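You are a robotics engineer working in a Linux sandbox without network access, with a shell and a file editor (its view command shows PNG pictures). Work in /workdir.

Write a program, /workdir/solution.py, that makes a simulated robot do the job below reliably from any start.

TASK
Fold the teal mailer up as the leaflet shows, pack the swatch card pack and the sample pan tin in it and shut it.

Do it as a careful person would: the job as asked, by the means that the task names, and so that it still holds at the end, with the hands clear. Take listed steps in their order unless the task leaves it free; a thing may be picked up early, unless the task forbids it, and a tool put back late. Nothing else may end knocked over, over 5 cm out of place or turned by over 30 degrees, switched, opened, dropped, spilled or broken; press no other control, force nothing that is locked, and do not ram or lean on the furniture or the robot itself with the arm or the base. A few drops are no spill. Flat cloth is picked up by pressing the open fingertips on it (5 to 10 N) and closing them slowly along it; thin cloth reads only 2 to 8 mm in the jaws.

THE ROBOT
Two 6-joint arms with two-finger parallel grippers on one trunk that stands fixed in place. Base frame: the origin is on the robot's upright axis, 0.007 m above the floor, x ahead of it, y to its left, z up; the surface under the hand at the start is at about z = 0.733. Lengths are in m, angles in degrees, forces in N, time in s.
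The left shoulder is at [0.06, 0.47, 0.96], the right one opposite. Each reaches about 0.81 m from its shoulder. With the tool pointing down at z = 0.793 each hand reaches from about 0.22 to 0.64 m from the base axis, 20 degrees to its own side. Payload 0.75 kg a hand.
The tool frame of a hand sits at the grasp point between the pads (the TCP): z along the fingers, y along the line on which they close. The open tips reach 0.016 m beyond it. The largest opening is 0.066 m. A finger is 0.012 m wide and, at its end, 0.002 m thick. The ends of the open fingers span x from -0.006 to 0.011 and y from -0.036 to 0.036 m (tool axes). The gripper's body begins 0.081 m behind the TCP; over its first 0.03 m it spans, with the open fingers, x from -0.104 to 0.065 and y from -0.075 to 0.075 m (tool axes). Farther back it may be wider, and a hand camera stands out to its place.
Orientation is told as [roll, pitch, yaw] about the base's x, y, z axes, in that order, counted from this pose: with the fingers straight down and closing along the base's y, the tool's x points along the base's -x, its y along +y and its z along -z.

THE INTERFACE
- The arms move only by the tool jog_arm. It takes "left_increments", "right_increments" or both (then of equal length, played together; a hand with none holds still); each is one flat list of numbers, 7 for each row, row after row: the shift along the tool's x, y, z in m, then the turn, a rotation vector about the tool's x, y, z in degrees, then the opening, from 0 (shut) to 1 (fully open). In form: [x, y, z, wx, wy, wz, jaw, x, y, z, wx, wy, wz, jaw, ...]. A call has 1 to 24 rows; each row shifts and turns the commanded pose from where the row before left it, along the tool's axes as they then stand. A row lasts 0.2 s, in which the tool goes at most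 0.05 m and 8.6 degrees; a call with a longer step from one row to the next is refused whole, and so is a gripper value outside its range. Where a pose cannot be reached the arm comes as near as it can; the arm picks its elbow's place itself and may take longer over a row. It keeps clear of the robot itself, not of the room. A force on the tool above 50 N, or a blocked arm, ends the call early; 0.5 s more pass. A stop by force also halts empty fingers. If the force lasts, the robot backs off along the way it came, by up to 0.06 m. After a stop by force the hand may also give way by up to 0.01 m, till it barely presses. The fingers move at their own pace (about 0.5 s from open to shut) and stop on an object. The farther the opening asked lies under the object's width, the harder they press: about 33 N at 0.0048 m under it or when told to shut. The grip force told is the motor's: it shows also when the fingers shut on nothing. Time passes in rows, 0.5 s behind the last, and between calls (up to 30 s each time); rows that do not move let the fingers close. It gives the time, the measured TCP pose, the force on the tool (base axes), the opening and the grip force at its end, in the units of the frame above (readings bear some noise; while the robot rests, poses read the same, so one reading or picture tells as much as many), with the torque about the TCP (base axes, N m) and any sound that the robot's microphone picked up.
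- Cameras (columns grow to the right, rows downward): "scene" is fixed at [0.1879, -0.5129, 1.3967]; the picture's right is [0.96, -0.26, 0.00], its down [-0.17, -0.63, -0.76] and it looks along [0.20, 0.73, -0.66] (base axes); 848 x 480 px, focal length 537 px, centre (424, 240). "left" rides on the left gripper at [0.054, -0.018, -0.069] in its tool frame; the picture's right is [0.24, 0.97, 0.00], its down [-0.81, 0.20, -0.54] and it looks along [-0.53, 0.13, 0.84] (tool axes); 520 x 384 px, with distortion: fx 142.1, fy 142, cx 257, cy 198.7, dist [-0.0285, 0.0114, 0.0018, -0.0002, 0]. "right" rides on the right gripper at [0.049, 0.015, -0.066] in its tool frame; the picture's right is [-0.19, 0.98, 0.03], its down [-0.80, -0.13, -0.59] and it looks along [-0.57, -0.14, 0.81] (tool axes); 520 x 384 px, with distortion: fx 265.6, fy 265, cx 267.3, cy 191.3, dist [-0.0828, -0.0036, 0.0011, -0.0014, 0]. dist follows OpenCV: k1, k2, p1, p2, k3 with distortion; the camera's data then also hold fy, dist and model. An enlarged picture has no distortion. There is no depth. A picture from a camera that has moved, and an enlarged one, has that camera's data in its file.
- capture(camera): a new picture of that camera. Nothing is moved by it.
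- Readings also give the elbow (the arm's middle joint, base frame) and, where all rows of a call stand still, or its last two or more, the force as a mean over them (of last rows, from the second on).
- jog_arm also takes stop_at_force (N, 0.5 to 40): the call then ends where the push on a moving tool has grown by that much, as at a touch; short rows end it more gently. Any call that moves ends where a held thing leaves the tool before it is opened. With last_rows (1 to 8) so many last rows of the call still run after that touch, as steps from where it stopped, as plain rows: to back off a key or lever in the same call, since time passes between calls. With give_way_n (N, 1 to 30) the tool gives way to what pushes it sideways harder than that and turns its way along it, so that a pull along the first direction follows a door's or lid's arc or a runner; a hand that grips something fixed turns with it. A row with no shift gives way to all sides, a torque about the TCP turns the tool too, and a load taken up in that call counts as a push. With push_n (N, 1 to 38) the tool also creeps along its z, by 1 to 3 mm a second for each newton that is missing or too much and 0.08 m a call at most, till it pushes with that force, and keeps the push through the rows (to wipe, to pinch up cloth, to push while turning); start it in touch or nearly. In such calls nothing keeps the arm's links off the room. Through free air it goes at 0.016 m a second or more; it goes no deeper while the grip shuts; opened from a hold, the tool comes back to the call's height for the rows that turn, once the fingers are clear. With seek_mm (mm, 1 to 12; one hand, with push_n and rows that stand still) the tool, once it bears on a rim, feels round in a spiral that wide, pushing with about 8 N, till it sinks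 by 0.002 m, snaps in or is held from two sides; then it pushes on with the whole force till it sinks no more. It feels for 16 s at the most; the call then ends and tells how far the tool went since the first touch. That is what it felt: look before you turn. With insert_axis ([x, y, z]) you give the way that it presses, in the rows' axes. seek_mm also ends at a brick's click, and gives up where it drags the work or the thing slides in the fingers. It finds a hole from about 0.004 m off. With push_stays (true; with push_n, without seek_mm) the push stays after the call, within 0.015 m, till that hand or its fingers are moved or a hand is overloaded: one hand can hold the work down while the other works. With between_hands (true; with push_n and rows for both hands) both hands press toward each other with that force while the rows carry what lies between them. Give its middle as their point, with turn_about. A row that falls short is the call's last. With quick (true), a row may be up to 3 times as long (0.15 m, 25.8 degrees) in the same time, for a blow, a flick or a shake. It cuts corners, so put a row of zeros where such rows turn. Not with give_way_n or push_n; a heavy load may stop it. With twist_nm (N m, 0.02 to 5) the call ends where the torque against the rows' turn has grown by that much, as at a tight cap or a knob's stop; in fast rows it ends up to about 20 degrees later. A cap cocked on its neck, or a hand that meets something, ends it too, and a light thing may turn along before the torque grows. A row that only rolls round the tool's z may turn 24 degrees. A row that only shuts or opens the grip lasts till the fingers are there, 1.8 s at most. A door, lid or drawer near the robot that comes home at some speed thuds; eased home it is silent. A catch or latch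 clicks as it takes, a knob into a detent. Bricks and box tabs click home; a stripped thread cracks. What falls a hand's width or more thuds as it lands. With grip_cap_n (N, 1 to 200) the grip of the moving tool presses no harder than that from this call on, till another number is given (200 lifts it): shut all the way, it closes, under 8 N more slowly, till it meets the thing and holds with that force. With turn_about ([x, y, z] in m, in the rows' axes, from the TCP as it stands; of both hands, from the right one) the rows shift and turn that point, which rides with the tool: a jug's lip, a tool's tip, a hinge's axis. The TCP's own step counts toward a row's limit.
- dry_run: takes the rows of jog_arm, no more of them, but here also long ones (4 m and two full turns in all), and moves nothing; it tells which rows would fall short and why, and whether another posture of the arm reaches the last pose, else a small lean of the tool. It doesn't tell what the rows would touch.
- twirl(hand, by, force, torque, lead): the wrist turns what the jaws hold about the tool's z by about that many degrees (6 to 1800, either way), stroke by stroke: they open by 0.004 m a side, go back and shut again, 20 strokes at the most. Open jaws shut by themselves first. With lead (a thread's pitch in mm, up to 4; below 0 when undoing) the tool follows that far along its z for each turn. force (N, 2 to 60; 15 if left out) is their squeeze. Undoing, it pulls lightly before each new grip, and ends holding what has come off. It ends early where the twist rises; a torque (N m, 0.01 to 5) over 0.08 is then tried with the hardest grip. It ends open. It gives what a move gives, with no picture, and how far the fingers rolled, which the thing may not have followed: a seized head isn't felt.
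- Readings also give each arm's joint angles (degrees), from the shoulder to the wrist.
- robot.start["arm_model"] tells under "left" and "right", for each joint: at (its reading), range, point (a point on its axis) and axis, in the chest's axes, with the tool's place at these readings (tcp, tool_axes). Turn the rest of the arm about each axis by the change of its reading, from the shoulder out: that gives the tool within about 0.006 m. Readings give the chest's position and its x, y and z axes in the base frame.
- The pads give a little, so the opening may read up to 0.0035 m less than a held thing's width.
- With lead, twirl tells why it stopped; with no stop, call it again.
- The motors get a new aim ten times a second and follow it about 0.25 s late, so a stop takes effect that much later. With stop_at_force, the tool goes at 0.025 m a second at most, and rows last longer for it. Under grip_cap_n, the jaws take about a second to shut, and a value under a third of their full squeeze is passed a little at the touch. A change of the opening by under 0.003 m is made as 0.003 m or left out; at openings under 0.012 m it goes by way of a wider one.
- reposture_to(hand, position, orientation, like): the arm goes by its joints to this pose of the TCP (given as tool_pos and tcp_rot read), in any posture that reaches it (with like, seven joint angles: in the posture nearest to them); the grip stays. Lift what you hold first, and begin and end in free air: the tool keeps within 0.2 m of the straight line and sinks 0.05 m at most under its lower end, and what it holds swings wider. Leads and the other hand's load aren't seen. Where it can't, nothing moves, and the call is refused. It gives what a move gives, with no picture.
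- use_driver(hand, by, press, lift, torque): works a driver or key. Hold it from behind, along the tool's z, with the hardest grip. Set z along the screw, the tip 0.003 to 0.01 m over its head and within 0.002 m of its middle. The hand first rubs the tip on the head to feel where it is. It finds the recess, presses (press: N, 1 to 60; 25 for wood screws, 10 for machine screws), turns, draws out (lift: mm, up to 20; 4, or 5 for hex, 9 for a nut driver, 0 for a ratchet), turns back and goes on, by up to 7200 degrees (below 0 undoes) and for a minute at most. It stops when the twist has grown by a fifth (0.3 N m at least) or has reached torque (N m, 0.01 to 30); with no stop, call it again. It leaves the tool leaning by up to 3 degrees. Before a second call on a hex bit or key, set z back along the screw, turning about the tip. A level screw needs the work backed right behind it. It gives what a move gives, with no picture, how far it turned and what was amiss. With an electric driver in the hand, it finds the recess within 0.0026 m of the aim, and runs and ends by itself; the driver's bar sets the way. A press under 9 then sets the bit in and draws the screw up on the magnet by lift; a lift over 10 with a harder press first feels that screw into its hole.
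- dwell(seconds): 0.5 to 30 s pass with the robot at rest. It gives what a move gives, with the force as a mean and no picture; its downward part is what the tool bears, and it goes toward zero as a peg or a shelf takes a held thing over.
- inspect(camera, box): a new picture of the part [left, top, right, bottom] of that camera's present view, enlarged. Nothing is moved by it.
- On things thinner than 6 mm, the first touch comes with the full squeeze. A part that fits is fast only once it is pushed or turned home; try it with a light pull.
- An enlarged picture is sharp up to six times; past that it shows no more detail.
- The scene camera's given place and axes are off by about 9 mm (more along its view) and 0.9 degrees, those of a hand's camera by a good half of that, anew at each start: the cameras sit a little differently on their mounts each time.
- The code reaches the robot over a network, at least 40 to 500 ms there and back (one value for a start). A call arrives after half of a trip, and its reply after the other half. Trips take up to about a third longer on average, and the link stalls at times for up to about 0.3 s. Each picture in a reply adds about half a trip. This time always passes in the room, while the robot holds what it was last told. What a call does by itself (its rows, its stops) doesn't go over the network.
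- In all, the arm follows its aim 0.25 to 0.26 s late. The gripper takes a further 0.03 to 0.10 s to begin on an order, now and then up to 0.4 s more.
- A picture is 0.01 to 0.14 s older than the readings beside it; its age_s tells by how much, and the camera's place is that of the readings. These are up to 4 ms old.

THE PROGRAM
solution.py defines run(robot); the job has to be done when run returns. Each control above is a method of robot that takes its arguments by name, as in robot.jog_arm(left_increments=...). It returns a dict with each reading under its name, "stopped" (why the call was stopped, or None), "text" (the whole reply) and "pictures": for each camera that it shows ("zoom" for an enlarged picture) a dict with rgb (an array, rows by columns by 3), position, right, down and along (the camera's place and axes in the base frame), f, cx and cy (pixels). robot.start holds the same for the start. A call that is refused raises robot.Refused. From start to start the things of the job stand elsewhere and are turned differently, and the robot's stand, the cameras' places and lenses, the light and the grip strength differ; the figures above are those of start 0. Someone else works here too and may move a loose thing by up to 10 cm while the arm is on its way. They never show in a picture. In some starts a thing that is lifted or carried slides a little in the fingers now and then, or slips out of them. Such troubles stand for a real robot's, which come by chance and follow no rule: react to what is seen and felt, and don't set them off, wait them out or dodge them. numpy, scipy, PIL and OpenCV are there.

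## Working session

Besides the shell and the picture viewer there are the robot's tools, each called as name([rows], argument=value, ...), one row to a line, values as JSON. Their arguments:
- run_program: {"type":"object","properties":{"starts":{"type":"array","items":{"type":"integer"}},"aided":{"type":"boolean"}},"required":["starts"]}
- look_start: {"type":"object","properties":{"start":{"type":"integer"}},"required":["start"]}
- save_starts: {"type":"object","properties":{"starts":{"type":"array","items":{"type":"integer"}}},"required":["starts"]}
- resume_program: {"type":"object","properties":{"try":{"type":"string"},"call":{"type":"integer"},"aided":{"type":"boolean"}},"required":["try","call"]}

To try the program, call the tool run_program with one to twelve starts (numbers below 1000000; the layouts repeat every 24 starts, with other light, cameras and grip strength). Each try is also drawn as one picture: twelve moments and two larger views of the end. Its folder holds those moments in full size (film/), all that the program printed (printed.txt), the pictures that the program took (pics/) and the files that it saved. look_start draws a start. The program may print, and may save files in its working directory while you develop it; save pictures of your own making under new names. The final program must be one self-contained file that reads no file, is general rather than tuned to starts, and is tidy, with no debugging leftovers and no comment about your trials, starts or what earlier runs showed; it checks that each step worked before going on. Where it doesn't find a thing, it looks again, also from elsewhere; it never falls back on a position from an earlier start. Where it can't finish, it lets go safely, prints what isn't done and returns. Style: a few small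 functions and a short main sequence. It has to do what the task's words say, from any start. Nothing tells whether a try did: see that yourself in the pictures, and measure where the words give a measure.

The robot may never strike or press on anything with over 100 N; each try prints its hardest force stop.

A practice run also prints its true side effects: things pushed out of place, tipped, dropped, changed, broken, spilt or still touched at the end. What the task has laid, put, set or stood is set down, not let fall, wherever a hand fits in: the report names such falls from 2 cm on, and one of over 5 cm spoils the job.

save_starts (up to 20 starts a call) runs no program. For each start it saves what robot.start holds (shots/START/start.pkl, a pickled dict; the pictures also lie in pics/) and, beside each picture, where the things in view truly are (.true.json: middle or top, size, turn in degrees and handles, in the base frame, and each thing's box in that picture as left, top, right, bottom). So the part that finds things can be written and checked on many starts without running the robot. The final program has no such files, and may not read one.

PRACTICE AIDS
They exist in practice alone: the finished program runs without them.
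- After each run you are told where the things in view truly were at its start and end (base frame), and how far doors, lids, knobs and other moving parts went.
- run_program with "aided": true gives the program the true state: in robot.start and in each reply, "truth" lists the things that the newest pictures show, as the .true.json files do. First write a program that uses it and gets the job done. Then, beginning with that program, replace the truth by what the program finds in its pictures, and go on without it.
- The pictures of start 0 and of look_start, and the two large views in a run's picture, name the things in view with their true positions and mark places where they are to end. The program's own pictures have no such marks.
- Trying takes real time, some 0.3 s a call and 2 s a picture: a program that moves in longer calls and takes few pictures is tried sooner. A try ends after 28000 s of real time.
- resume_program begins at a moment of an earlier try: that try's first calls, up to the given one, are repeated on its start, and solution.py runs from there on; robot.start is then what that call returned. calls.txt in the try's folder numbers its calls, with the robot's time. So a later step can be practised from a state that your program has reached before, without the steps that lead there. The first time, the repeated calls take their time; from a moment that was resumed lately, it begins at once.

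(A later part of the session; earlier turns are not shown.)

```bash
cd /workdir && cat src/d_robot.py src/e_moves.py
```

```text
# ---------------------------------------------------------------- moving the arms

OPEN = 66.0
SAG = 3.3 * Z  # of an arm that was told to stay where it is
ERROR_SPREAD = np.array([1.5, 1, 1, 3, 2, 3, 2, 2, 2, 0.4, 0.4, 0.4, 5, 5, 5, 1, 1, 1])


def lead(q, way):
    """How far the soft joints must be commanded beyond q against their weight and friction."""
    fore = FOREARM * sin(q[1] + q[2]) + 70 * sin(q[1] + q[2] + q[4])
    reach = fore + UPPER_ARM[0] * cos(q[1]) + UPPER_ARM[2] * sin(q[1])
    friction = np.array([0.15, 0.57 + 0.00124 * reach, 0.47, 0.14, 0.23, 0.14])
    return friction * way - [0, 0.0027 * reach - 0.62, 0.0008 * fore, 0, 0.2, 0]


class Trouble(Exception):
    """A step can't be done."""


class Arm:
    """One arm: what it was told, where it should be, and how its readings differ from the truth."""

    def __init__(self, name, side, start):
        self.name, self.side = name, side
        self.error = np.zeros(18)  # joint offsets, the foot's pose, the camera's pose
        self.way = np.zeros(6)  # which way each joint last turned
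        self.jaw = 1000 * start[name + "_gripper_width"]
        self.read(start)
        self.aim = self.reading
        self.lens = View(start["pictures"][name])
        self.mount = inv(self.reading) @ self.lens.told
        self.command = pose(self.reading[:3, 3] + SAG, DOWN)

    def read(self, reply):
        self.reading = read_pose(reply, self.name)
        self.force = np.array(reply.get(self.name + "_mean force", reply[self.name + "_force"]))
        self.width = 1000 * reply[self.name + "_gripper_width"]

    def foot(self, error):
        return pose(shoulder(self.side)) @ nudge(error[6:12]) @ pose(-shoulder(self.side))

    def true_pose(self, reading, error):
        return self.foot(error) @ forward(self.side, inverse(self.side, reading) + error[:6])

    def camera_pose(self, view, error):
        return self.true_pose(view.reading, error) @ inv(view.reading) @ view.told @ nudge(error[12:])

    def now(self):
        return self.true_pose(self.reading, self.error)

    def joints(self, T):
        return inverse(self.side, inv(self.foot(self.error)) @ T) - self.error[:6]

    def row(self, T, jaw):
        """The row that takes the tool to the true pose T, leading each joint by its friction."""
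        q = self.joints(T)
        self.way = np.clip(self.way + (q - self.joints(self.aim)) / 0.1, -1, 1)
        command = forward(self.side, q + lead(q, self.way))
        step = inv(self.command) @ command
        self.command, self.aim, self.jaw = command, T, jaw
        return [float(v) for v in (*step[:3, 3] / 1000, *rotvec(step[:3, :3]), np.clip(jaw / OPEN, 0, 1))]

    def restart(self):
        self.command, self.aim, self.way = pose(SAG) @ self.reading, self.now(), np.zeros(6)

    def trim(self, gain):
        """Takes up a part of what the hand, in free air, is off its aim."""
        now = self.now()
        turn = rot(gain * rotvec(now[:3, :3] @ self.aim[:3, :3].T))
        self.command = pose((self.command + gain * (now - self.aim))[:3, 3], turn @ self.command[:3, :3])


class Rig:
    """Both arms and the cameras."""

    def __init__(self, robot):
        self.robot = robot
        self.arms = {1: Arm("right", 1, robot.start), -1: Arm("left", -1, robot.start)}
        self.scene_error = np.zeros(6)

    def play(self, paths, **options):
        """Runs side -> [(pose, jaw), ...], one entry a row."""
        count, first = max(map(len, paths.values())), 0
        while first < count:
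            rows = {self.arms[s].name + "_increments":
                    [v for k in range(first, min(count, first + 24)) for v in self.arms[s].row(*path[min(k, len(path) - 1)])]
                    for s, path in paths.items()}
            self.reply = self.robot.jog_arm(**rows, **options)
            for arm in self.arms.values():
                arm.read(self.reply)
            stop = self.reply["stopped"] or "out of reach" in self.reply["text"] and "a pose was out of reach"
            if stop:
                paths = {s: paths.get(s, [(arm.aim, arm.jaw)]) for s, arm in self.arms.items()}
                for arm in self.arms.values():
                    arm.restart()
                if "left the tool" not in stop:
                    raise Trouble(stop)
            first += int(re.search(r"row (\d+)", stop)[1]) if stop else 24

    def move(self, goals, jaws=None, step=18.0, turn=5.0, **options):
        """Takes hands through side -> pose or list of poses, in step with each other."""
        jaws = jaws or {}
        goals = {**{s: self.arms[s].aim for s in jaws}, **goals}
        routes = {s: [self.arms[s].aim, *np.reshape(g, (-1, 4, 4))] for s, g in goals.items()}
        paths = {s: [] for s in routes}
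        for k in range(1, max(map(len, routes.values()))):
            legs = {s: (r[min(k - 1, len(r) - 1)], r[min(k, len(r) - 1)]) for s, r in routes.items()}
            count = 1 + int(max(max(norm((B - A)[:3, 3]) / step, norm(rotvec(A[:3, :3].T @ B[:3, :3])) / turn)
                                for A, B in legs.values()))
            for s, (A, B) in legs.items():
                paths[s] += [(blend(A, B, (i + 1) / count), jaws.get(s, self.arms[s].jaw)) for i in range(count)]
        return self.play(paths, **options)

    def travel(self, side, goal, jaw, via=None):
        """Takes a hand through free air by its joints, so that it can turn far without meeting their ends.

        It does most of its rolling at the pose via."""
        arm = self.arms[side]
        stops = [arm.joints(arm.aim), arm.joints(goal)]
        if via is not None:
            middle = arm.joints(via)
            stops[1:1] = [np.r_[middle[:5], np.clip(q[5] + (q[3] - middle[3]) * cos((q[4] + middle[4]) / 2), -165, 165)] for q in stops]
        steps = np.vstack([np.linspace(a, b, 2 + int(abs(b - a).max() / 4))[1:] for a, b in zip(stops, stops[1:])])
        self.move({side: [arm.true_pose(forward(side, q), arm.error) for q in steps] + [goal] * 2}, {side: jaw}, step=25, turn=6.5)
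        arm.trim(0.6)

    def settle(self, side, goal, within=1.3):
        """Goes to a pose in free air, and comes at it anew while the soft joints fall short of it."""
        arm = self.arms[side]
        self.move({side: [goal] * 2})
        for gain in (0.8, 0.6, 0.5, 0.4):
            if norm((arm.now() - goal)[:3, 3]) < within:
                break
            arm.trim(gain)
            short = arm.true_pose(forward(side, arm.joints(goal) - np.copysign(0.25, arm.way)), arm.error)
            self.move({side: [short, short, blend(short, goal, 0.5), goal, goal]})

    def touch(self, side, goal, depth=0.0):
        """Lowers the hand to goal and on till it sinks no more; leaves it aimed depth mm under that touch."""
        arm = self.arms[side]
        self.move({side: goal}, step=4)
        for _ in range(8):
            before = arm.now()[2, 3]
            self.move({side: pose(-2 * Z) @ arm.aim})
            if before - arm.now()[2, 3] < 0.4 and (arm.now() - arm.aim)[2, 3] > 3 and arm.force[2] > 6:
                break
        else:
            raise Trouble("the hand met nothing where it should have touched down")
        touched = arm.now()
        self.move({side: pose((touched[2, 3] - depth - arm.aim[2, 3]) * Z) @ arm.aim})
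        return touched

    def look(self, side, points=None):
        """A picture from a hand's camera, enlarged to these points if any are given."""
        arm = self.arms[side]
        if points is None:
            view = arm.lens = View(self.robot.capture(camera=arm.name)["pictures"][arm.name])
        else:
            uv, seen = arm.lens.pixels(carry(inv(arm.now() @ arm.mount @ nudge(arm.error[12:])), points))
            box = [int(v) for v in (*np.maximum(uv[seen].min(0) - 12, 0), *np.minimum(uv[seen].max(0) + 12, arm.lens.size))]
            view = View(self.robot.inspect(camera=arm.name, box=box)["pictures"]["zoom"])
        view.side, view.reading = side, arm.reading
        view.pose = arm.camera_pose(view, arm.error)
        return view

    def look_from_scene(self):
        view = View(self.robot.capture(camera="scene")["pictures"]["scene"])
        view.side, view.pose = 0, view.told @ nudge(self.scene_error)
        return view

    def overview(self, table, sides, offset):
        """Pictures of the whole table from the scene camera and from raised hands, offset mm farther apart."""
        for s in sides:
            self.travel(s, parked(s), OPEN)
        views = [self.look_from_scene()]
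        for pitch in (-20, 2, 25):
            self.move({s: [pose([330, -s * (230 + offset), table + 300], rot(pitch * Y) @ DOWN)] * 3 for s in sides}, step=25)
            views += [self.look(s) for s in sides]
        self.move({s: parked(s) for s in sides}, step=25)
        return views

    def calibrate(self, sightings, blank):
        """Fits the errors of arms and cameras to [(view, pose of the blank in it, covariance)]; gives the blank's pose."""
        floor = np.diag([0.4, 0.4, 0.4, 0.1, 0.1, 0.1]) ** 2
        weights = [np.linalg.cholesky(inv(cov + floor * abs(view.side))).T for view, _, cov in sightings]
        spread = np.r_[100, 100, 15, 20, 9, 9, 15, 0.9, 0.9, 0.9, ERROR_SPREAD, ERROR_SPREAD]

        def unpack(v):
            return blank @ nudge([*v[:3], 0, 0, v[3]]), v[4:10], {1: v[10:28], -1: v[28:]}

        def misfit(v):
            placed, scene_error, errors = unpack(v)
            parts = [v / spread]
            for (view, seen, _), weight in zip(sightings, weights):
                s = view.side
                camera = self.arms[s].camera_pose(view, errors[s]) if s else view.told @ nudge(scene_error)
                off = seen @ inv(placed) @ camera
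                parts.append(weight @ np.r_[off[:3, 3], rotvec(off[:3, :3])])
            return np.concatenate(parts)

        first = np.r_[np.zeros(4), self.scene_error, self.arms[1].error, self.arms[-1].error]
        result = least_squares(misfit, first, x_scale=spread, loss="soft_l1", f_scale=3, max_nfev=15)
        placed, self.scene_error, errors = unpack(result.x)
        for s, arm in self.arms.items():
            q = arm.joints(arm.aim)
            arm.error = errors[s]
            arm.aim = arm.true_pose(forward(s, q), arm.error)
        return placed


def tool(z, y):
    """Orientation with the fingers along z, closing along y as nearly as may be."""
    x = unit(np.cross(y, z))
    return np.c_[x, np.cross(unit(z), x), unit(z)]


HAND = np.array([[(-20, -56, -36), (18, 56, -18)], [(-27, -59, -74), (27, 59, -36)], [(-20, -75, -105), (20, 75, -74)],
                 [(20, -30, -100), (63, 30, -73)], [(-116, -25, -139), (20, 25, -90)], [(-35, -35, -220), (35, 35, -135)]])  # boxes
HAND_POINTS = np.array([point for low, high in HAND for point in product(*np.linspace(low, high, 3).T)])


def slack(side, T):
    """How far (mm or degrees) an open hand at this pose is from the ends of the joints, the arm's foot and the platform."""
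    q, points = inverse(side, T), carry(T, HAND_POINTS)
    return min(67 - q[1], q[2] - 22, 170 - max(abs(q[2:])), q[4] - 10, 122 - q[4],
               norm((points - shoulder(side))[:, :2], axis=1).min() - 95, (points[:, ::2] - [177, 837]).max(1).min())


def parked(side):
    return pose([300, -400 * side, 1010], DOWN)


def in_reach(side, T):
    """The pose, drawn toward the hand's parking place as far as its arm needs."""
    way = (parked(side) - T)[:3, 3] * [1, 1, 0]
    return max((pose(u * way) @ T for u in np.arange(0, 0.8, 0.03)), key=lambda T: min(slack(side, T), 2))


def survey(rig):
    """Finds the flat blank and calibrates both arms and the cameras on it."""
    def sight(view, doubt):
        fit = fit_blank(view, blank, doubt)
        return [(view, *fit)] if fit else []

    views = [View(picture) for picture in rig.robot.start["pictures"].values()]
    for offset in (0, 80, None):
        blank = search_mailer(views, {}, product(range(260, 570, 40), range(-320, 330, 40), range(0, 360, 15)), 742)
        sightings = []
        for s in (1, -1):
            rig.travel(-s, parked(-s), OPEN)
            middle = carry(blank, [0, 40, 0])
            spot = np.array([np.clip(middle[0], 340, 420), -s * max(-s * middle[1], -30), middle[2]])
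            for dx, dy, height, roll, pitch, yaw in ((0, 60, 190, 0, 0, 0), (30, 40, 120, 40, 0, 0), (0, 0, 100, 15, -25, 40),
                                                     (-30, 0, 90, 35, 0, 90), (40, 80, 110, -10, 15, 130), (50, 20, 100, 10, 20, 50)):
                R = rot(s * roll * X) @ rot(pitch * Y) @ rot(s * yaw * Z) @ DOWN
                rig.travel(s, in_reach(s, pose(spot + [dx, -s * dy, 0] - height * R[:, 2], R)), OPEN)
                sightings += sight(rig.look(s), 10)
            rig.travel(s, parked(s), OPEN)
            blank = rig.calibrate(sightings, blank)
        if all(sum(view.side == s for view, *_ in sightings) > 3 for s in (1, -1)):
            return rig.calibrate(sightings + sight(rig.look_from_scene(), 3), blank)
        if offset is None:
            raise Trouble("the flat mailer wasn't found")
        views = rig.overview(742, (1, -1), offset)


# ---------------------------------------------------------------- hand poses at the mailer

MIRROR = np.diag([-1.0, 1, 1, 1])


def lean(tilt, azimuth=0, roll=0):
    """A right hand that leans from upright toward an azimuth of the mailer; at roll 0 it closes along its lean."""
    return rot(azimuth * Z) @ rot(tilt * Y) @ rot(roll * Z) @ tool(-Z, -X)


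def tip(point, R, finger=0.0):
    """Tool pose that puts the fingertip which lies at this y of the tool on a point."""
    return pose(point, R) @ pose([-2.6, -finger, -16])


def sweep(first, last, step=8):
    return np.linspace(first, last, 2 + int(abs(last - first) / step))


ASIDE = tip([240, -10, 110], lean(10))


class Job:
    """The robot and what is known of the mailer. Poses are given for the right hand and mirrored for the left."""

    def __init__(self, rig, frame):
        self.rig, self.frame = rig, frame
        self.angles = {name: 0.0 for name in PANELS}
        self.play = {}  # by how many degrees each crease may shift unbidden
        self.items = []

    def world(self, s, poses):
        poses = np.reshape(poses, (-1, 4, 4))
        return self.frame @ (poses if s > 0 else MIRROR @ poses @ np.diag([1, -1, 1, 1]))

    def local(self, s, T):
        T = inv(self.frame) @ T
        return T if s > 0 else MIRROR @ T @ np.diag([1, -1, 1, 1])

    def go(self, s, poses, jaw=None, **options):
        return self.rig.move({s: self.world(s, poses)}, None if jaw is None else {s: jaw}, **options)

    def follow(self, s, keys, step):
        """Goes through (pose, jaw) pairs, opening or closing the jaws along the way."""
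        arm = self.rig.arms[s]
        route, path = [(arm.aim, arm.jaw)] + [(self.world(s, T)[0], jaw) for T, jaw in keys], []
        for (A, a), (B, b) in zip(route, route[1:]):
            count = 1 + int(max(norm((B - A)[:3, 3]), abs(b - a), 1.5 * norm(rotvec(A[:3, :3].T @ B[:3, :3]))) / step)
            path += [(blend(A, B, u), a + u * (b - a)) for u in np.arange(1, count + 1) / count]
        self.rig.play({s: path})

    def travel(self, s, T, jaw):
        """Goes to a pose in free air, round by the hand's own side."""
        step = inv(self.hand(s)) @ T
        if norm(step[:3, 3]) < 60 and norm(rotvec(step[:3, :3])) < 20:
            return self.go(s, T, jaw)
        self.rig.travel(s, self.world(s, T)[0], jaw, self.world(s, ASIDE)[0])

    def settle(self, s, T):
        self.rig.settle(s, self.world(s, T)[0])

    def hand(self, s):
        return self.local(s, self.rig.arms[s].now())

    def shift(self, s, *offsets, **options):
        """Moves the hand through offsets from where it is aimed."""
        here = self.local(s, self.rig.arms[s].aim)
        return self.go(s, [pose(offset) @ here for offset in offsets], **options)

    def grip(self, s, jaw, **options):
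        self.rig.move({s: [self.rig.arms[s].aim] * 3}, {s: jaw}, **options)
        return self.rig.arms[s].width

    def press(self, s, T, depth, jaw=0, above=50):
        """Comes down on a pose and presses depth mm beyond the touch. Gives how far above the pose it touched."""
        self.travel(s, pose(above * Z) @ T, jaw)
        self.settle(s, pose(7 * Z) @ T)
        return (self.local(s, self.rig.touch(s, self.world(s, T)[0], depth)) - T)[2, 3]

    def locate(self, view, changed=()):
        """Takes the mailer's place and angles from a picture, and tells whether they fit it."""
        frame, angles, share = fit_mailer(view, self.frame, self.angles, {**self.play, **dict.fromkeys(changed, 20)})
        if share > 0.72:
            self.frame, self.angles = frame, angles
        return share > 0.72

    def look_round(self, sides=(1, -1), offset=0):
        """Seeks the mailer and the things to pack all over the table. Gives the pictures."""
        table, shifts = self.frame[2, 3], range(-120, 121, 30)
        views = self.rig.overview(table, sides, offset)
        self.frame = search_mailer(views, self.angles, place_of(self.frame) + list(product(shifts, shifts, range(-45, 46, 15))), table)
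        self.items = find_items(views, table)
        return views

    def look(self, s, changes=()):
        """Looks at the mailer from above a hand's side; changes are the angles expected of creases that were worked on."""
        arm = self.rig.arms[s]
        self.angles.update(changes)
        self.play.update(dict.fromkeys(changes, 4))
        upmost = arm.mount[:3, :3] @ [0, -arm.lens.lens["cy"] / arm.lens.lens["f"], 1]
        for attempt, (eye, tilt) in enumerate((([190, -25, 280], 43), ([130, -35, 310], 30), ([240, -35, 260], 48))):
            if attempt:
                self.look_round([s], 40 * attempt)
            self.travel(s, pose(eye, lean(tilt) @ rot(max(18 - atan2(upmost[0], upmost[2]), 0) * Y)) @ pose([-52, 0, 68]), OPEN)
            if self.locate(self.rig.look(s, cloud(self.frame, self.angles)), changes):
                return
        raise Trouble("the mailer isn't seen as it should be")

    def wait(self, seconds):
        self.rig.robot.dwell(seconds=seconds)


def insist(step, job, *arguments):
    """Does a step, and again while it tells that it hasn't worked."""
    if not any(step(job, *arguments) for _ in range(3)):
        raise Trouble("the step '%s' didn't work" % step.__name__.replace("_", " "))


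def lift_edge(job, s, crease, length, angle=45):
    """Presses a fingertip against the cut edge of a flat side flap and carries the edge up round its crease."""
    def at(turn, radius, dz=0.0):
        return tip(np.array([*crease, CARD / 2 + dz]) + radius * (cos(turn) * X + sin(turn) * Z), lean(15), -OPEN / 2)

    for attempt in range(5):
        floor = job.press(s, at(0, length + 3 + attempt % 3), 2, OPEN)
        job.go(s, at(0, length - 9, floor - 2), step=2)
        job.go(s, at(0, length - 9, floor + 3), step=0.3)
        job.go(s, [at(turn, length - 8) for turn in sweep(10, angle)], step=3)
        if norm((job.hand(s) - at(0, 0))[[0, 2], 3]) > length - 3:
            job.wait(10)
            return job.go(s, at(angle - 10, length + 15), step=4)
    raise Trouble("a flap won't come up off the table")
```

```bash
cd /workdir && cat src/f_walls.py src/g_sides.py src/h_lid.py
```

```text
# ---------------------------------------------------------------- the front and back walls

END = {"front": -1, "back": 1}


def ear_grip(wall, angle, ear, slant, flip):
    """The hand's pose with a wall's ear between its fingers, which slant in from the ear's top corner."""
    R = tool([-cos(slant), -END[wall] * sin(slant), 0], flip * Z)
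    name = wall + " ear", 1
    return panel_poses({wall: angle, name: ear})[name] @ tip([98, END[wall] * 90, CARD / 2], R)


def start_wall(job, s, wall):
    """Lifts a wall's ear off the table, pinches it and raises the wall by it."""
    def grip(a, ear):
        return ear_grip(wall, a, ear, slant, 1)

    y, (slant, angle, ear) = END[wall] * 90, {"back": (22, 82, 22), "front": (8, 60, 56)}[wall]
    lift_edge(job, s, (80, END[wall] * 76), 47)
    R = grip(0, 50)[:3, :3]
    job.travel(s, tip([137, y, 40], R, -10), 20)
    job.settle(s, tip([137, y, 5], R, -10))
    job.go(s, [tip([80 + r * cos(a), y, CARD / 2 + r * sin(a)], R, -10)
               for a, r in ((4, 40), (15, 36), (25, 30), (35, 24), (45, 18))], step=5)
    job.go(s, [grip(0, 50)] * 3, 0)
    job.go(s, [grip(a, np.interp(a, [10, angle], [50, ear])) for a in sweep(0, angle)], step=5, turn=3)
    job.wait(20)
    job.go(s, [grip(0.8 * angle, 15 + ear / 2), grip(0.57 * angle, 30)], step=5, turn=3)
    job.grip(s, 20)
    job.go(s, grip(0.57 * angle, 30) @ pose(-50 * Z))
    job.look(s, {wall: 0.53 * angle, (wall + " ear", s): 27})


def overbend_wall(job, s, wall, angle):
    """Cranks a raised wall over to an angle by its ear and holds it there, so that its crease takes a set."""
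    def grip(a):
        return ear_grip(wall, a, np.interp(a, [now, max(105, now + 5), 130], [ear, -5, -22]), 37, -END[wall])

    now, ear = job.angles[wall], job.angles[wall + " ear", s]
    job.travel(s, grip(now) @ pose(-50 * Z), 24)
    job.settle(s, grip(now))
    job.grip(s, 0)
    job.go(s, [grip(a) for a in sweep(now, 120)], step=5, turn=3)
    job.go(s, [grip(a) for a in sweep(120, angle)], step=5, turn=3)
    job.wait(30)
    job.go(s, grip(angle))
    job.go(s, [grip(a) for a in sweep(angle, 105)] + [ear_grip(wall, 90, -8, 37, -END[wall])], step=5, turn=3)
    job.grip(s, 24)
    job.go(s, ear_grip(wall, 90, -8, 37, -END[wall]) @ pose(-50 * Z))
    job.look(s, {wall: 85, (wall + " ear", s): -4, (wall + " ear", -s): -10})


# ---------------------------------------------------------------- the ears and the side walls

def hold_flat(job, s):
    """Holds the mailer down by a flat side panel. Gives the way back out."""
    T = tip([128, 0, CARD], lean(42, 0, 90))
    job.press(s, T, 8, 60)
    return [pose(3 * Z) @ T, pose(50 * Z) @ T]


def hold_front(job, s, x=22, slant=38, height=42, entry=88):
    """Pinches the front wall, sets it upright and presses the mailer down by it. Gives the way back out."""
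    def at(angle, up):
        return panel_poses({"front": angle})["front"] @ tip([x, -51.5 - up, CARD / 2], tool([-sin(slant), cos(slant), 0], Z))

    out = pose(52 * (cos(entry) - cos(job.angles["front"])) * Y)
    way = [out @ at(entry, 85), out @ at(entry, height + 6), at(88, height)]
    job.travel(s, way[0], 56)
    job.go(s, way[1:])
    job.settle(s, way[2])
    job.grip(s, 0)
    job.go(s, at(88, height - 6))
    return [at(88, height), at(entry, height + 6), at(entry, 85)]


def let_go(job, s, way):
    job.go(s, way[0])
    job.grip(s, max(50, job.rig.arms[s].jaw))
    job.go(s, way[1:])
    job.travel(s, ASIDE, OPEN)


def fold_ear(job, s, wall, angle):
    """Sweeps an ear of an upright wall round to an angle with a fingertip, and holds it there."""
    def at(turn, gap=0.0, out=38):
        poses = panel_poses({wall: job.angles[wall], (wall + " ear", 1): turn})
        azimuth = 4 if e < 0 else np.interp(turn, [0, 100], [0, -22])
        return tip(carry(poses[wall + " ear", 1], [80 + out, e * 84, -gap]), lean(52, azimuth, 15 * e))

    e, now = END[wall], job.angles[wall + " ear", s]
    job.travel(s, at(now, 18, 70) @ pose(-20 * Z), 0)
    job.go(s, at(now, 18))
    job.go(s, [at(turn, 2) for turn in sweep(now, angle)], step=8)
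    job.wait(25)
    job.go(s, [at(turn, 2) for turn in sweep(angle, 55)], step=8)
    job.go(s, at(55, 2) @ pose(-45 * Z))
    job.look(s, {wall: 78, (wall + " ear", s): 85})


def stand_back_wall(job, s):
    """Pushes the back wall upright from behind."""
    def at(angle, gap=0.0):
        return tip(carry(panel_poses({"back": angle})["back"], [64, 100, -gap]), lean(62, 28, 214))

    job.travel(s, at(70, 22) @ pose(-75 * Z), 0)
    job.go(s, at(70, 22))
    job.go(s, [at(75), at(92), at(70, 22)], step=5)
    job.go(s, at(70, 22) @ pose(-75 * Z))
    job.look(s, {"back": 84})


def astride(x, z, tilt=0, jaw=0, y=0):
    """The hand over a side wall, leaning away from the lid, with its inner fingertip at x and z."""
    return tip([x, y, z], rot((30 - 0.6 * max(tilt, 0)) * X) @ lean(tilt), jaw / 2)


def raise_side(job, s):
    """Lifts a side flap and pushes it up with the back of a finger until its outer wall stands."""
    lift_edge(job, s, (148.1, -27), 54.9)
    job.travel(s, astride(214, 45, 47), 0)
    job.settle(s, astride(213, 5, 47))
    job.go(s, [astride(83.3 + r * cos(a), r * sin(a), 47) for a, r in zip(sweep(2.6, 108), np.linspace(111, 94, 15))], step=5)
    job.wait(20)
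    job.go(s, [astride(110, 90, 47), astride(150, 65, 47), astride(145, 42, 47)], step=8)


def crease_top(job, s):
    """Stands a raised outer wall up and folds the strip along its top over."""
    job.go(s, [astride(83.3 + 70.6 * cos(a), CARD / 2 + 70.6 * sin(a), 47) for a in sweep(40, 92)], step=4)
    job.go(s, [astride(x, z, 47) for x, z in ((76, 70), (70, 67), (68, 60), (68, 53))], step=2)
    job.wait(20)
    job.go(s, [astride(x, z, 47) for x, z in ((72, 70), (100, 72), (145, 50))], step=5)


def roll_inner(job, s):
    """Holds the outer wall up with one finger and rolls the inner wall down with the other, till its tab meets the base."""
    def rolled(angle):
        x, z = 77.5 - 46 * cos(angle) - 1.5 * sin(angle), 61.5 - 46 * sin(angle) + 1.5 * cos(angle)
        tilt = np.interp(angle, [-55, -20, 0, 50], [58, 35, 25, 0])
        jaw = min((86 - x) / cos(tilt), OPEN)
        return astride(x, z, tilt, jaw, -tilt / 6), jaw

    first = rolled(-55)[0]
    job.follow(s, [(pose(offset) @ first, OPEN) for offset in ([62, 0, 0], [40, 0, -4], [20, 0, -1], [0, 0, 0])], step=5)
    job.follow(s, [rolled(angle) for angle in sweep(-55, 76)], step=3)
    job.go(s, [astride(79, 17)] * 3, 0, step=2)


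def latch_inner(job, s):
    """Pinches a rolled wall shut at its foot and draws its tab down into the slot."""
    for _ in range(4):
        job.go(s, astride(78, 11), 24, step=2)
        job.go(s, [astride(79, 11), astride(79, 11)])
        job.go(s, [astride(80, 11)] * 4, 0)
        if job.grip(s, 0) < 10.5:
            break
    job.grip(s, 0, grip_cap_n=6)
    height = job.hand(s)[2, 3]
    for _ in range(6):
        job.shift(s, -4 * Z, step=2)
        if "click" in job.rig.reply["text"] or job.hand(s)[2, 3] < height - 4:
            break
    job.go(s, astride(80, 11), step=4)
    job.grip(s, 30, grip_cap_n=200)
    job.shift(s, 70 * Z)
    job.look(s, {("outer", s): 90, ("top", s): 85, ("inner", s): 93, "back": 88})


def press_top(job, s):
    """Presses a rolled wall's tab right home."""
    job.travel(s, astride(77, 100), 0)
    job.settle(s, astride(77, 68))
    job.go(s, [astride(77, 50), astride(77, 50), astride(77, 80)], step=3)
    job.look(s, {("top", s): 92, ("inner", s): 88})


# ---------------------------------------------------------------- the lid

def behind_wing(lid, wing, gap, out=40, up=55):
    poses = panel_poses({"back": 89, "lid": lid, ("wing", 1): wing})
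    return tip(carry(poses["wing", 1], [72 + out, 109.4 + up, -gap]), lean(74, np.interp(wing, [0, 150], [9, -15]), 6))


def fold_wing(job, s, angle):
    """Sweeps a wing of the upright lid forward with a fingertip."""
    lid, now = job.angles["lid"], job.angles["wing", s]
    job.travel(s, behind_wing(lid, now, 18, 75), 0)
    job.settle(s, behind_wing(lid, now, 18))
    job.go(s, [behind_wing(lid, turn, 2) for turn in sweep(now, angle)], step=8)
    job.wait(25)
    job.go(s, [behind_wing(lid, turn, 2) for turn in sweep(angle, 60)] + [behind_wing(lid, 60, 50)], step=8)
    job.look(s, {("wing", s): 89})


def fold_tuck(job, angle):
    """Pinches the tuck flap from its side and bends it forward."""
    def grip(turn, down=0):
        poses = panel_poses({**job.angles, "tuck": turn})
        return pose(-down * Z) @ poses["tuck"] @ tip([42, 240, CARD / 2], tool([-cos(22), -sin(22), 0], -Z))

    now = job.angles["tuck"]
    job.travel(1, grip(now) @ pose(-55 * Z), 30)
    job.settle(1, grip(now))
    job.grip(1, 0)
    job.go(1, [grip(turn, 5) for turn in sweep(now, angle)], step=5, turn=3)
    job.wait(15)
    job.go(1, [grip(turn, 2) for turn in sweep(angle, 0.56 * angle)], step=5, turn=3)
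    job.grip(1, 24)
    job.go(1, grip(0.56 * angle) @ pose(-60 * Z))
    job.look(1, {"lid": 3, "tuck": 0.56 * angle})


def on_tuck(lid, tuck, out, gap=2):
    poses = panel_poses({"back": 89.5, "lid": lid, "tuck": tuck})
    return tip(carry(poses["tuck"], [3, 209.3 + out, -gap]), lean(*(np.interp(lid, [0, 50], ends) for ends in ((30, 47), (-50, -80), (70, 95)))))


def on_lid(lid, gap=2, out=70):
    return tip(carry(panel_poses({"back": 89.5, "lid": lid})["lid"], [3, 109.4 + out, -gap]), lean(42, 20, -15))


def lower_lid(job):
    """Pushes the lid half down by the root of its tuck flap, and lays the other hand on it."""
    lid, tuck = job.angles["lid"], job.angles["tuck"]
    job.travel(1, on_tuck(lid, tuck, 16, 30), 0)
    job.settle(1, on_tuck(lid, tuck, 16, 10))
    job.go(1, [on_tuck(turn, tuck + 8, 16, -1) for turn in sweep(lid, 58)], step=3)
    job.travel(-1, on_lid(58, 40), 0)
    job.go(-1, on_lid(58, 8))
    job.go(-1, on_lid(58, -1), step=3)
    job.go(1, on_tuck(58, tuck, 16, 20))


def tuck_in(job):
    """Bends the tuck flap in behind the front wall while the other hand presses the lid down."""
    tuck = job.angles["tuck"]
    job.go(1, on_tuck(58, tuck, 38, 20))
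    job.go(1, [on_tuck(56, turn, 38) for turn in sweep(tuck, 122)], step=4)
    for lid, turn, out in ((62, 122, 35), (68, 122, 29), (73, 122, 22)):
        job.rig.move({1: job.world(1, on_tuck(lid, turn, out)), -1: job.world(-1, on_lid(lid, -2))}, step=2)
    job.shift(1, [0, -30, 20], [40, -40, 60], step=6)
    job.go(-1, [on_lid(turn, -3) for turn in sweep(73, 92)], step=3)
    job.wait(30)
    job.shift(-1, 50 * Z)
```

```bash
cd /workdir && cat src/i_items.py src/k_place.py src/m_main.py; cat dev/run054.py
```

```text
# ---------------------------------------------------------------- the things to pack

CLASP = tip([0, 2, 5], rot(17 * X) @ tool(-Z, X))  # the hand round a thing's long sides, in the thing's frame


def room(s, T, mailer):
    """How much a hand has to spare on its way down to a pose, at the robot and at these points of the mailer."""
    def spare(T):
        points = carry(inv(T), mailer)[:, None]
        return min(slack(s, T), np.maximum(HAND[:, 0] - points, points - HAND[:, 1]).max(2).min())
    return min(spare(pose(z * Z) @ T) for z in (0, 35, 70))


def best_clasp(place, mailer):
    """(room, side, pose) of the best way to take a thing that lies at this pose."""
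    options = [(s, place @ laid(0, 0, turn, 0) @ CLASP) for s in (1, -1) for turn in (0, 180)]
    return max(((room(s, T, mailer), s, T) for s, T in options), key=lambda option: option[0])


def push(job, item):
    """Pushes a thing that can't be taken where it lies toward the middle of the nearer arm's reach."""
    def stroke(heading, tilt, turn):
        frame = laid(x, y, heading, job.frame[2, 3])
        behind = abs(frame[:3, 0] @ item.pose[:3, :2]) @ [0.34, 0.5] * item.length
        return [frame @ tip([along - behind, 0, 7], rot(tilt * Y) @ rot(turn * Z) @ DOWN) for along in (-8 - max(tilt, 0) / 3, 45)]

    rig, (x, y, _) = job.rig, place_of(item.pose)
    s = 1 if y < 0 else -1
    options = product(atan2(-330 * s - y, 400 - x) + np.arange(-45, 46, 15), (0, 15, 25, 35, 42), (0, 180))
    first, last = max((stroke(*option) for option in options), key=lambda way: min(room(s, T, mailer_of(job)) for T in way))
    rig.travel(s, first @ pose(-90 * Z), 24, parked(s))
    rig.settle(s, pose(22 * Z) @ first)
    rig.move({s: [first, last, blend(last, first, 0.15), pose(50 * Z) @ last]}, step=5)


def mailer_of(job):
    return cloud(job.frame, job.angles)


def pick(job, item):
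    """Lifts a thing by its long sides. Gives the hand's side, or None if it has to be looked for anew."""
    rig = job.rig
    spare, s, T = best_clasp(item.pose, mailer_of(job))
    if spare < 0:
        return push(job, item)
    rig.travel(s, pose(70 * Z) @ T, OPEN, parked(s))
    rig.settle(s, pose(35 * Z) @ T)
    seen = fit_item(rig.look(s), [place_of(item.pose)], job.frame[2, 3])
    if seen.match > 0.45 and norm(seen.pose - item.pose) < 12:
        T = seen.pose @ inv(item.pose) @ T
        rig.move({s: [pose(20 * Z) @ T, T]}, step=5)
        job.grip(s, 0, grip_cap_n=14)
        if not 34 < job.grip(s, 0) < 58:
            job.grip(s, OPEN, grip_cap_n=200)
    rig.move({s: pose(42 * Z) @ T}, step=8)
    return s if holds_item(job, s) else None


def holds_item(job, s):
    return job.rig.arms[s].jaw == 0 and job.rig.arms[s].width > 34


def set_down(job, s, T, way_up):
    job.rig.move({s: [pose(-Z) @ T] * 2}, step=5)
    job.grip(s, job.rig.arms[s].width + 9)
    job.rig.move({s: pose(way_up) @ T}, step=8, grip_cap_n=200)


def shove(job, s, start, end):
    """Pushes a thing along the mailer's floor, away from the hand's side."""
    def at(x, z):
        return pose([x, 2, z]) @ CLASP
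    job.go(s, at(start, 75), 0)
    job.go(s, [at(start, 5), at(end, 5), at(end + 5, 5), at(end + 5, 80)], step=5)


def put_in(job, s, packed):
    """Sets the thing in a hand down in the mailer, beside those at these x."""
    width = job.rig.arms[s].width + 1
    T = pose([np.copysign(47 - width / 2, -s * packed[0] if packed else -1), 4, CARD]) @ CLASP
    job.shift(s, 45 * Z, step=12)
    job.rig.travel(s, job.world(s, pose([100, -12, 85]) @ T)[0], 0, job.world(s, pose([270, -20, 100]) @ T)[0])
    job.go(s, pose([0, -12, 80]) @ T, step=12)
    job.settle(s, pose(68 * Z) @ T)
    if holds_item(job, s):
        set_down(job, s, job.world(s, T)[0], [-8, 0, 80])
        if not packed:
            shove(job, s, width - 33, width - 62)
    job.shift(s, [30, -17, 10], [190, -17, 30])


def look_for_items(job):
    for offset in (0, 70, -60, 150):
        views = job.look_round(offset=offset)
        if len(job.items) == 2:
            return views
    raise Trouble("one of the things to pack wasn't found")


def pack(job):
    for _ in range(10):
        look_for_items(job)
        places = [place_of(inv(job.frame) @ item.pose) for item in job.items]
        outside = [item for item, (x, y, _) in zip(job.items, places) if abs(x) > 80 or abs(y) > 50]
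        if not outside:
            return
        job.look(1)
        job.rig.travel(1, parked(1), OPEN)
        if s := pick(job, max(outside, key=lambda item: item.length)):
            put_in(job, s, [x for x, y, _ in places if abs(x) <= 80 and abs(y) <= 50])
    raise Trouble("the things couldn't be packed")


# ---------------------------------------------------------------- making room and bringing the mailer to hand

PIVOT = pose([0, 45, 0])
OPEN_BOX = {name: 90 for name in PANELS if name not in ("lid", "tuck", ("wing", 1), ("wing", -1))}
LOW_HANDS = np.vstack([plane_grid(np.arange(*xs, 6), np.arange(*ys, 6), 0).reshape(-1, 3) for xs, ys in (
    ((-276, 128), (-140, 152)), ((-345, 346), (-24, 25)), ((140, 179), (122, 181)))])  # where they pass low while folding
HANDY = (abs(TABLE_GRID[..., 0] - 450) < 170) & (abs(norm(abs(TABLE_GRID[..., :2]) - shoulder(-1)[:2], axis=2) - 420) < 160)


def route(start, middle, goal):
    """Poses that shift the mailer's pivot to a spot, turn it there and shift it on to its goal."""
    first, last = place_of(start @ PIVOT), place_of(goal @ PIVOT)
    last[2] = first[2] + wrap(last[2] - first[2])
    keys = np.array([first, [*middle, first[2]], [*middle, last[2]], last])
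    steps = [v for a, b in zip(keys, keys[1:]) for v in np.linspace(a, b, int(norm((b - a) / [10, 10, 3])), endpoint=False)]
    return np.array([laid(*v, start[2, 3]) for v in steps + [last]]) @ inv(PIVOT)


def plan(job, top):
    """The mailer's way to the place of work, as far as the leaflet allows; that place; and [(thing, spot)] to move first."""
    def weigh(work, path):
        swept = np.vstack([carry(T, rim) for T in path])
        away = distance_to(np.vstack([swept, carry(work, LOW_HANDS)]))
        cost = len(path) + 8 * max(16 - leaflet[cells(swept)].min(), 0) + 8 * max(70 - inland[cells((path @ PIVOT)[:, :3, 3])].min(), 0)
        moves = []
        for item, other in (job.items, job.items[::-1]):
            if away[cells(carry(item.pose, 1.2 * item.length * LABEL))].min() < 8 or hemmed(item, work):
                spots = TABLE_GRID[HANDY & (away > 60) & (inland > 48) & (distance_to(other.pose[None, :3, 3]) > 110)]
                efforts = norm(spots[:, :2] - item.pose[:2, 3], axis=1) / 10 + np.maximum(80 - inland[cells(spots)], 0) / 3
                cost += 15 + efforts.min(initial=1000)
                moves += [(item, spots[efforts.argmin()])] if len(spots) else []
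        return cost, path, work, moves

    def hemmed(item, work):
        return best_clasp(item.pose, cloud(work, OPEN_BOX))[0] < 4 < best_clasp(item.pose, cloud(work, {}))[0]

    inland, leaflet = distance_to(~top), distance_to(~top & (TABLE_GRID[..., 0] > 520))
    rim = cloud(np.eye(4), job.angles)
    rim, options = rim[rim[:, 2] < 30], []
    for y in {np.clip(job.frame[1, 3], -20, 20), -15, 15}:
        work = laid(385 if inland[cells(np.array([330, y]))] > 45 else 398, y, -90, job.frame[2, 3])
        goal = max((pose(-back * X) @ work for back in range(0, 86, 5)), key=lambda T: min(leaflet[cells(carry(T, rim))].min(), 16))
        middles = [*product(range(310, 421, 22), range(-160, 161, 40)), *((T @ PIVOT)[:2, 3] for T in (job.frame, goal))]
        options += [weigh(work, route(job.frame, middle, goal)) for middle in middles]
    return min(options, key=lambda option: option[0])[1:]


def move_aside(job, item, spot, work):
    if s := pick(job, item):
        options = [laid(*spot[:2], yaw, job.frame[2, 3]) @ CLASP for yaw in range(0, 360, 15)]
        T = max(options, key=lambda T: room(s, T, cloud(work, OPEN_BOX)))
        job.rig.travel(s, pose(42 * Z) @ T, 0)
        if holds_item(job, s):
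            set_down(job, s, T, 60 * Z)


def drag(job, path):
    """Spreads the fingertips in one of the base's slots and slides the mailer along a path, as far as that arm reaches."""
    def stroke(s, T):
        return list(takewhile(lambda frame: slack(s, frame @ T) > 0, [job.frame, *path]))

    rig = job.rig
    slots = [(s, tip([76.75 * x, 0, 0], tool(-Z, e * X))) for s, x, e in product((1, -1), repeat=3)]
    s, T = max(slots, key=lambda slot: len(stroke(*slot)) + slack(slot[0], job.frame @ slot[1]) / 100)
    frames = stroke(s, T)
    if not frames:
        raise Trouble("the mailer lies out of reach")
    rig.travel(s, in_reach(s, job.frame @ pose(120 * Z) @ T), OPEN, parked(s))
    for dx in (0, 2, -2, 4, -4, 1, -1) if job.locate(rig.look(s)) else ():
        rig.move({s: job.frame @ pose([dx, 0, 14]) @ T}, {s: 0}, grip_cap_n=200)
        rig.settle(s, job.frame @ pose([dx, 0, 7]) @ T, 0.9)
        rig.move({s: [job.frame @ pose([dx, 0, -2]) @ T] * 2}, step=2)
        job.grip(s, 14)
        if job.grip(s, 14) < 4:
            rig.move({s: [frame @ pose(-Z) @ T for frame in frames]}, step=6, turn=3)
            job.frame = frames[-1]
            job.grip(s, 0)
            break
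    rig.move({s: pose(60 * Z) @ rig.arms[s].aim})


def set_out(job):
    """Brings the mailer to where both hands can work on it, with the things to pack out of the way."""
    for _ in range(14):
        views = look_for_items(job)
        covered = (panel_at(carry(inv(job.frame), TABLE_GRID)) > 0) | (distance_to(np.array([item.pose[:3, 3] for item in job.items])) < 40)
        path, work, moves = plan(job, table_top(views, job.frame[2, 3], covered))
        if moves:
            move_aside(job, *moves[0], work)
        elif (abs(place_of(inv(path[-1]) @ job.frame)) > [10, 12, 3]).any():
            drag(job, path)
        else:
            return
    raise Trouble("the mailer couldn't be brought within reach of both hands")


# ---------------------------------------------------------------- the job

def fold_walls(job):
    way = hold_flat(job, -1)
    job.look(1)
    for wall in ("back", "front"):
        start_wall(job, wall)
    for wall in ("front", "back"):
        overbend_wall(job, wall, 155)
    for wall in ("back", "front"):
        fold_ear(job, 1, wall, 145)
    let_go(job, -1, way)


def fold_sides(job):
    for s in (-1, 1):
        way = hold_front(job, -s)
        job.look(s, {"front": 88})
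        if s < 0:
            for wall in ("back", "front"):
                fold_ear(job, s, wall, 145)
            stand_back_wall(job, s)
        raise_side(job, s)
        crease_top(job, s)
        roll_inner(job, s)
        latch_inner(job, s)
        press_top(job, s)
        if s < 0:
            let_go(job, -s, way)
    let_go(job, -1, way)


def crease_lid(job):
    way = hold_front(job, -1)
    job.look(1)
    fold_tuck(job, 112)
    fold_wing(job, 1, 150)
    let_go(job, -1, way)
    way = hold_front(job, 1, 10, 8, 36, 72)
    job.look(-1)
    fold_wing(job, -1, 150)
    let_go(job, 1, way)


def run(robot):
    L=Lab(robot,'053_start23/walls'); rig=L.rig; job=L.job; L.trace()
    fold_sides(job); job.look(1); L.ck('box')
    T,size=L.item('swatch card pack'); pack(job,1,T,-20); shove(job,1,-20+size[0]/2+14,-64+size[0]+2); job.look(1)
    job.travel(1,ASIDE,OPEN)
    T,size=L.item('sample pan tin'); pack(job,-1,T,24); job.shift(-1,[30,-17,10],[190,-17,30]); job.look(-1)
    print([carry(inv(job.frame),L.item(n)[0][:3,3]) for n in('swatch card pack','sample pan tin')]); L.ck('packed')
    crease_lid(job); job.look(1); job.travel(-1,ASIDE,0); L.ck('creased'); lower_lid(job); tuck_in(job); job.travel(1,ASIDE,0); job.look(-1,{'lid':90,'tuck':88}); job.look(1)
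```

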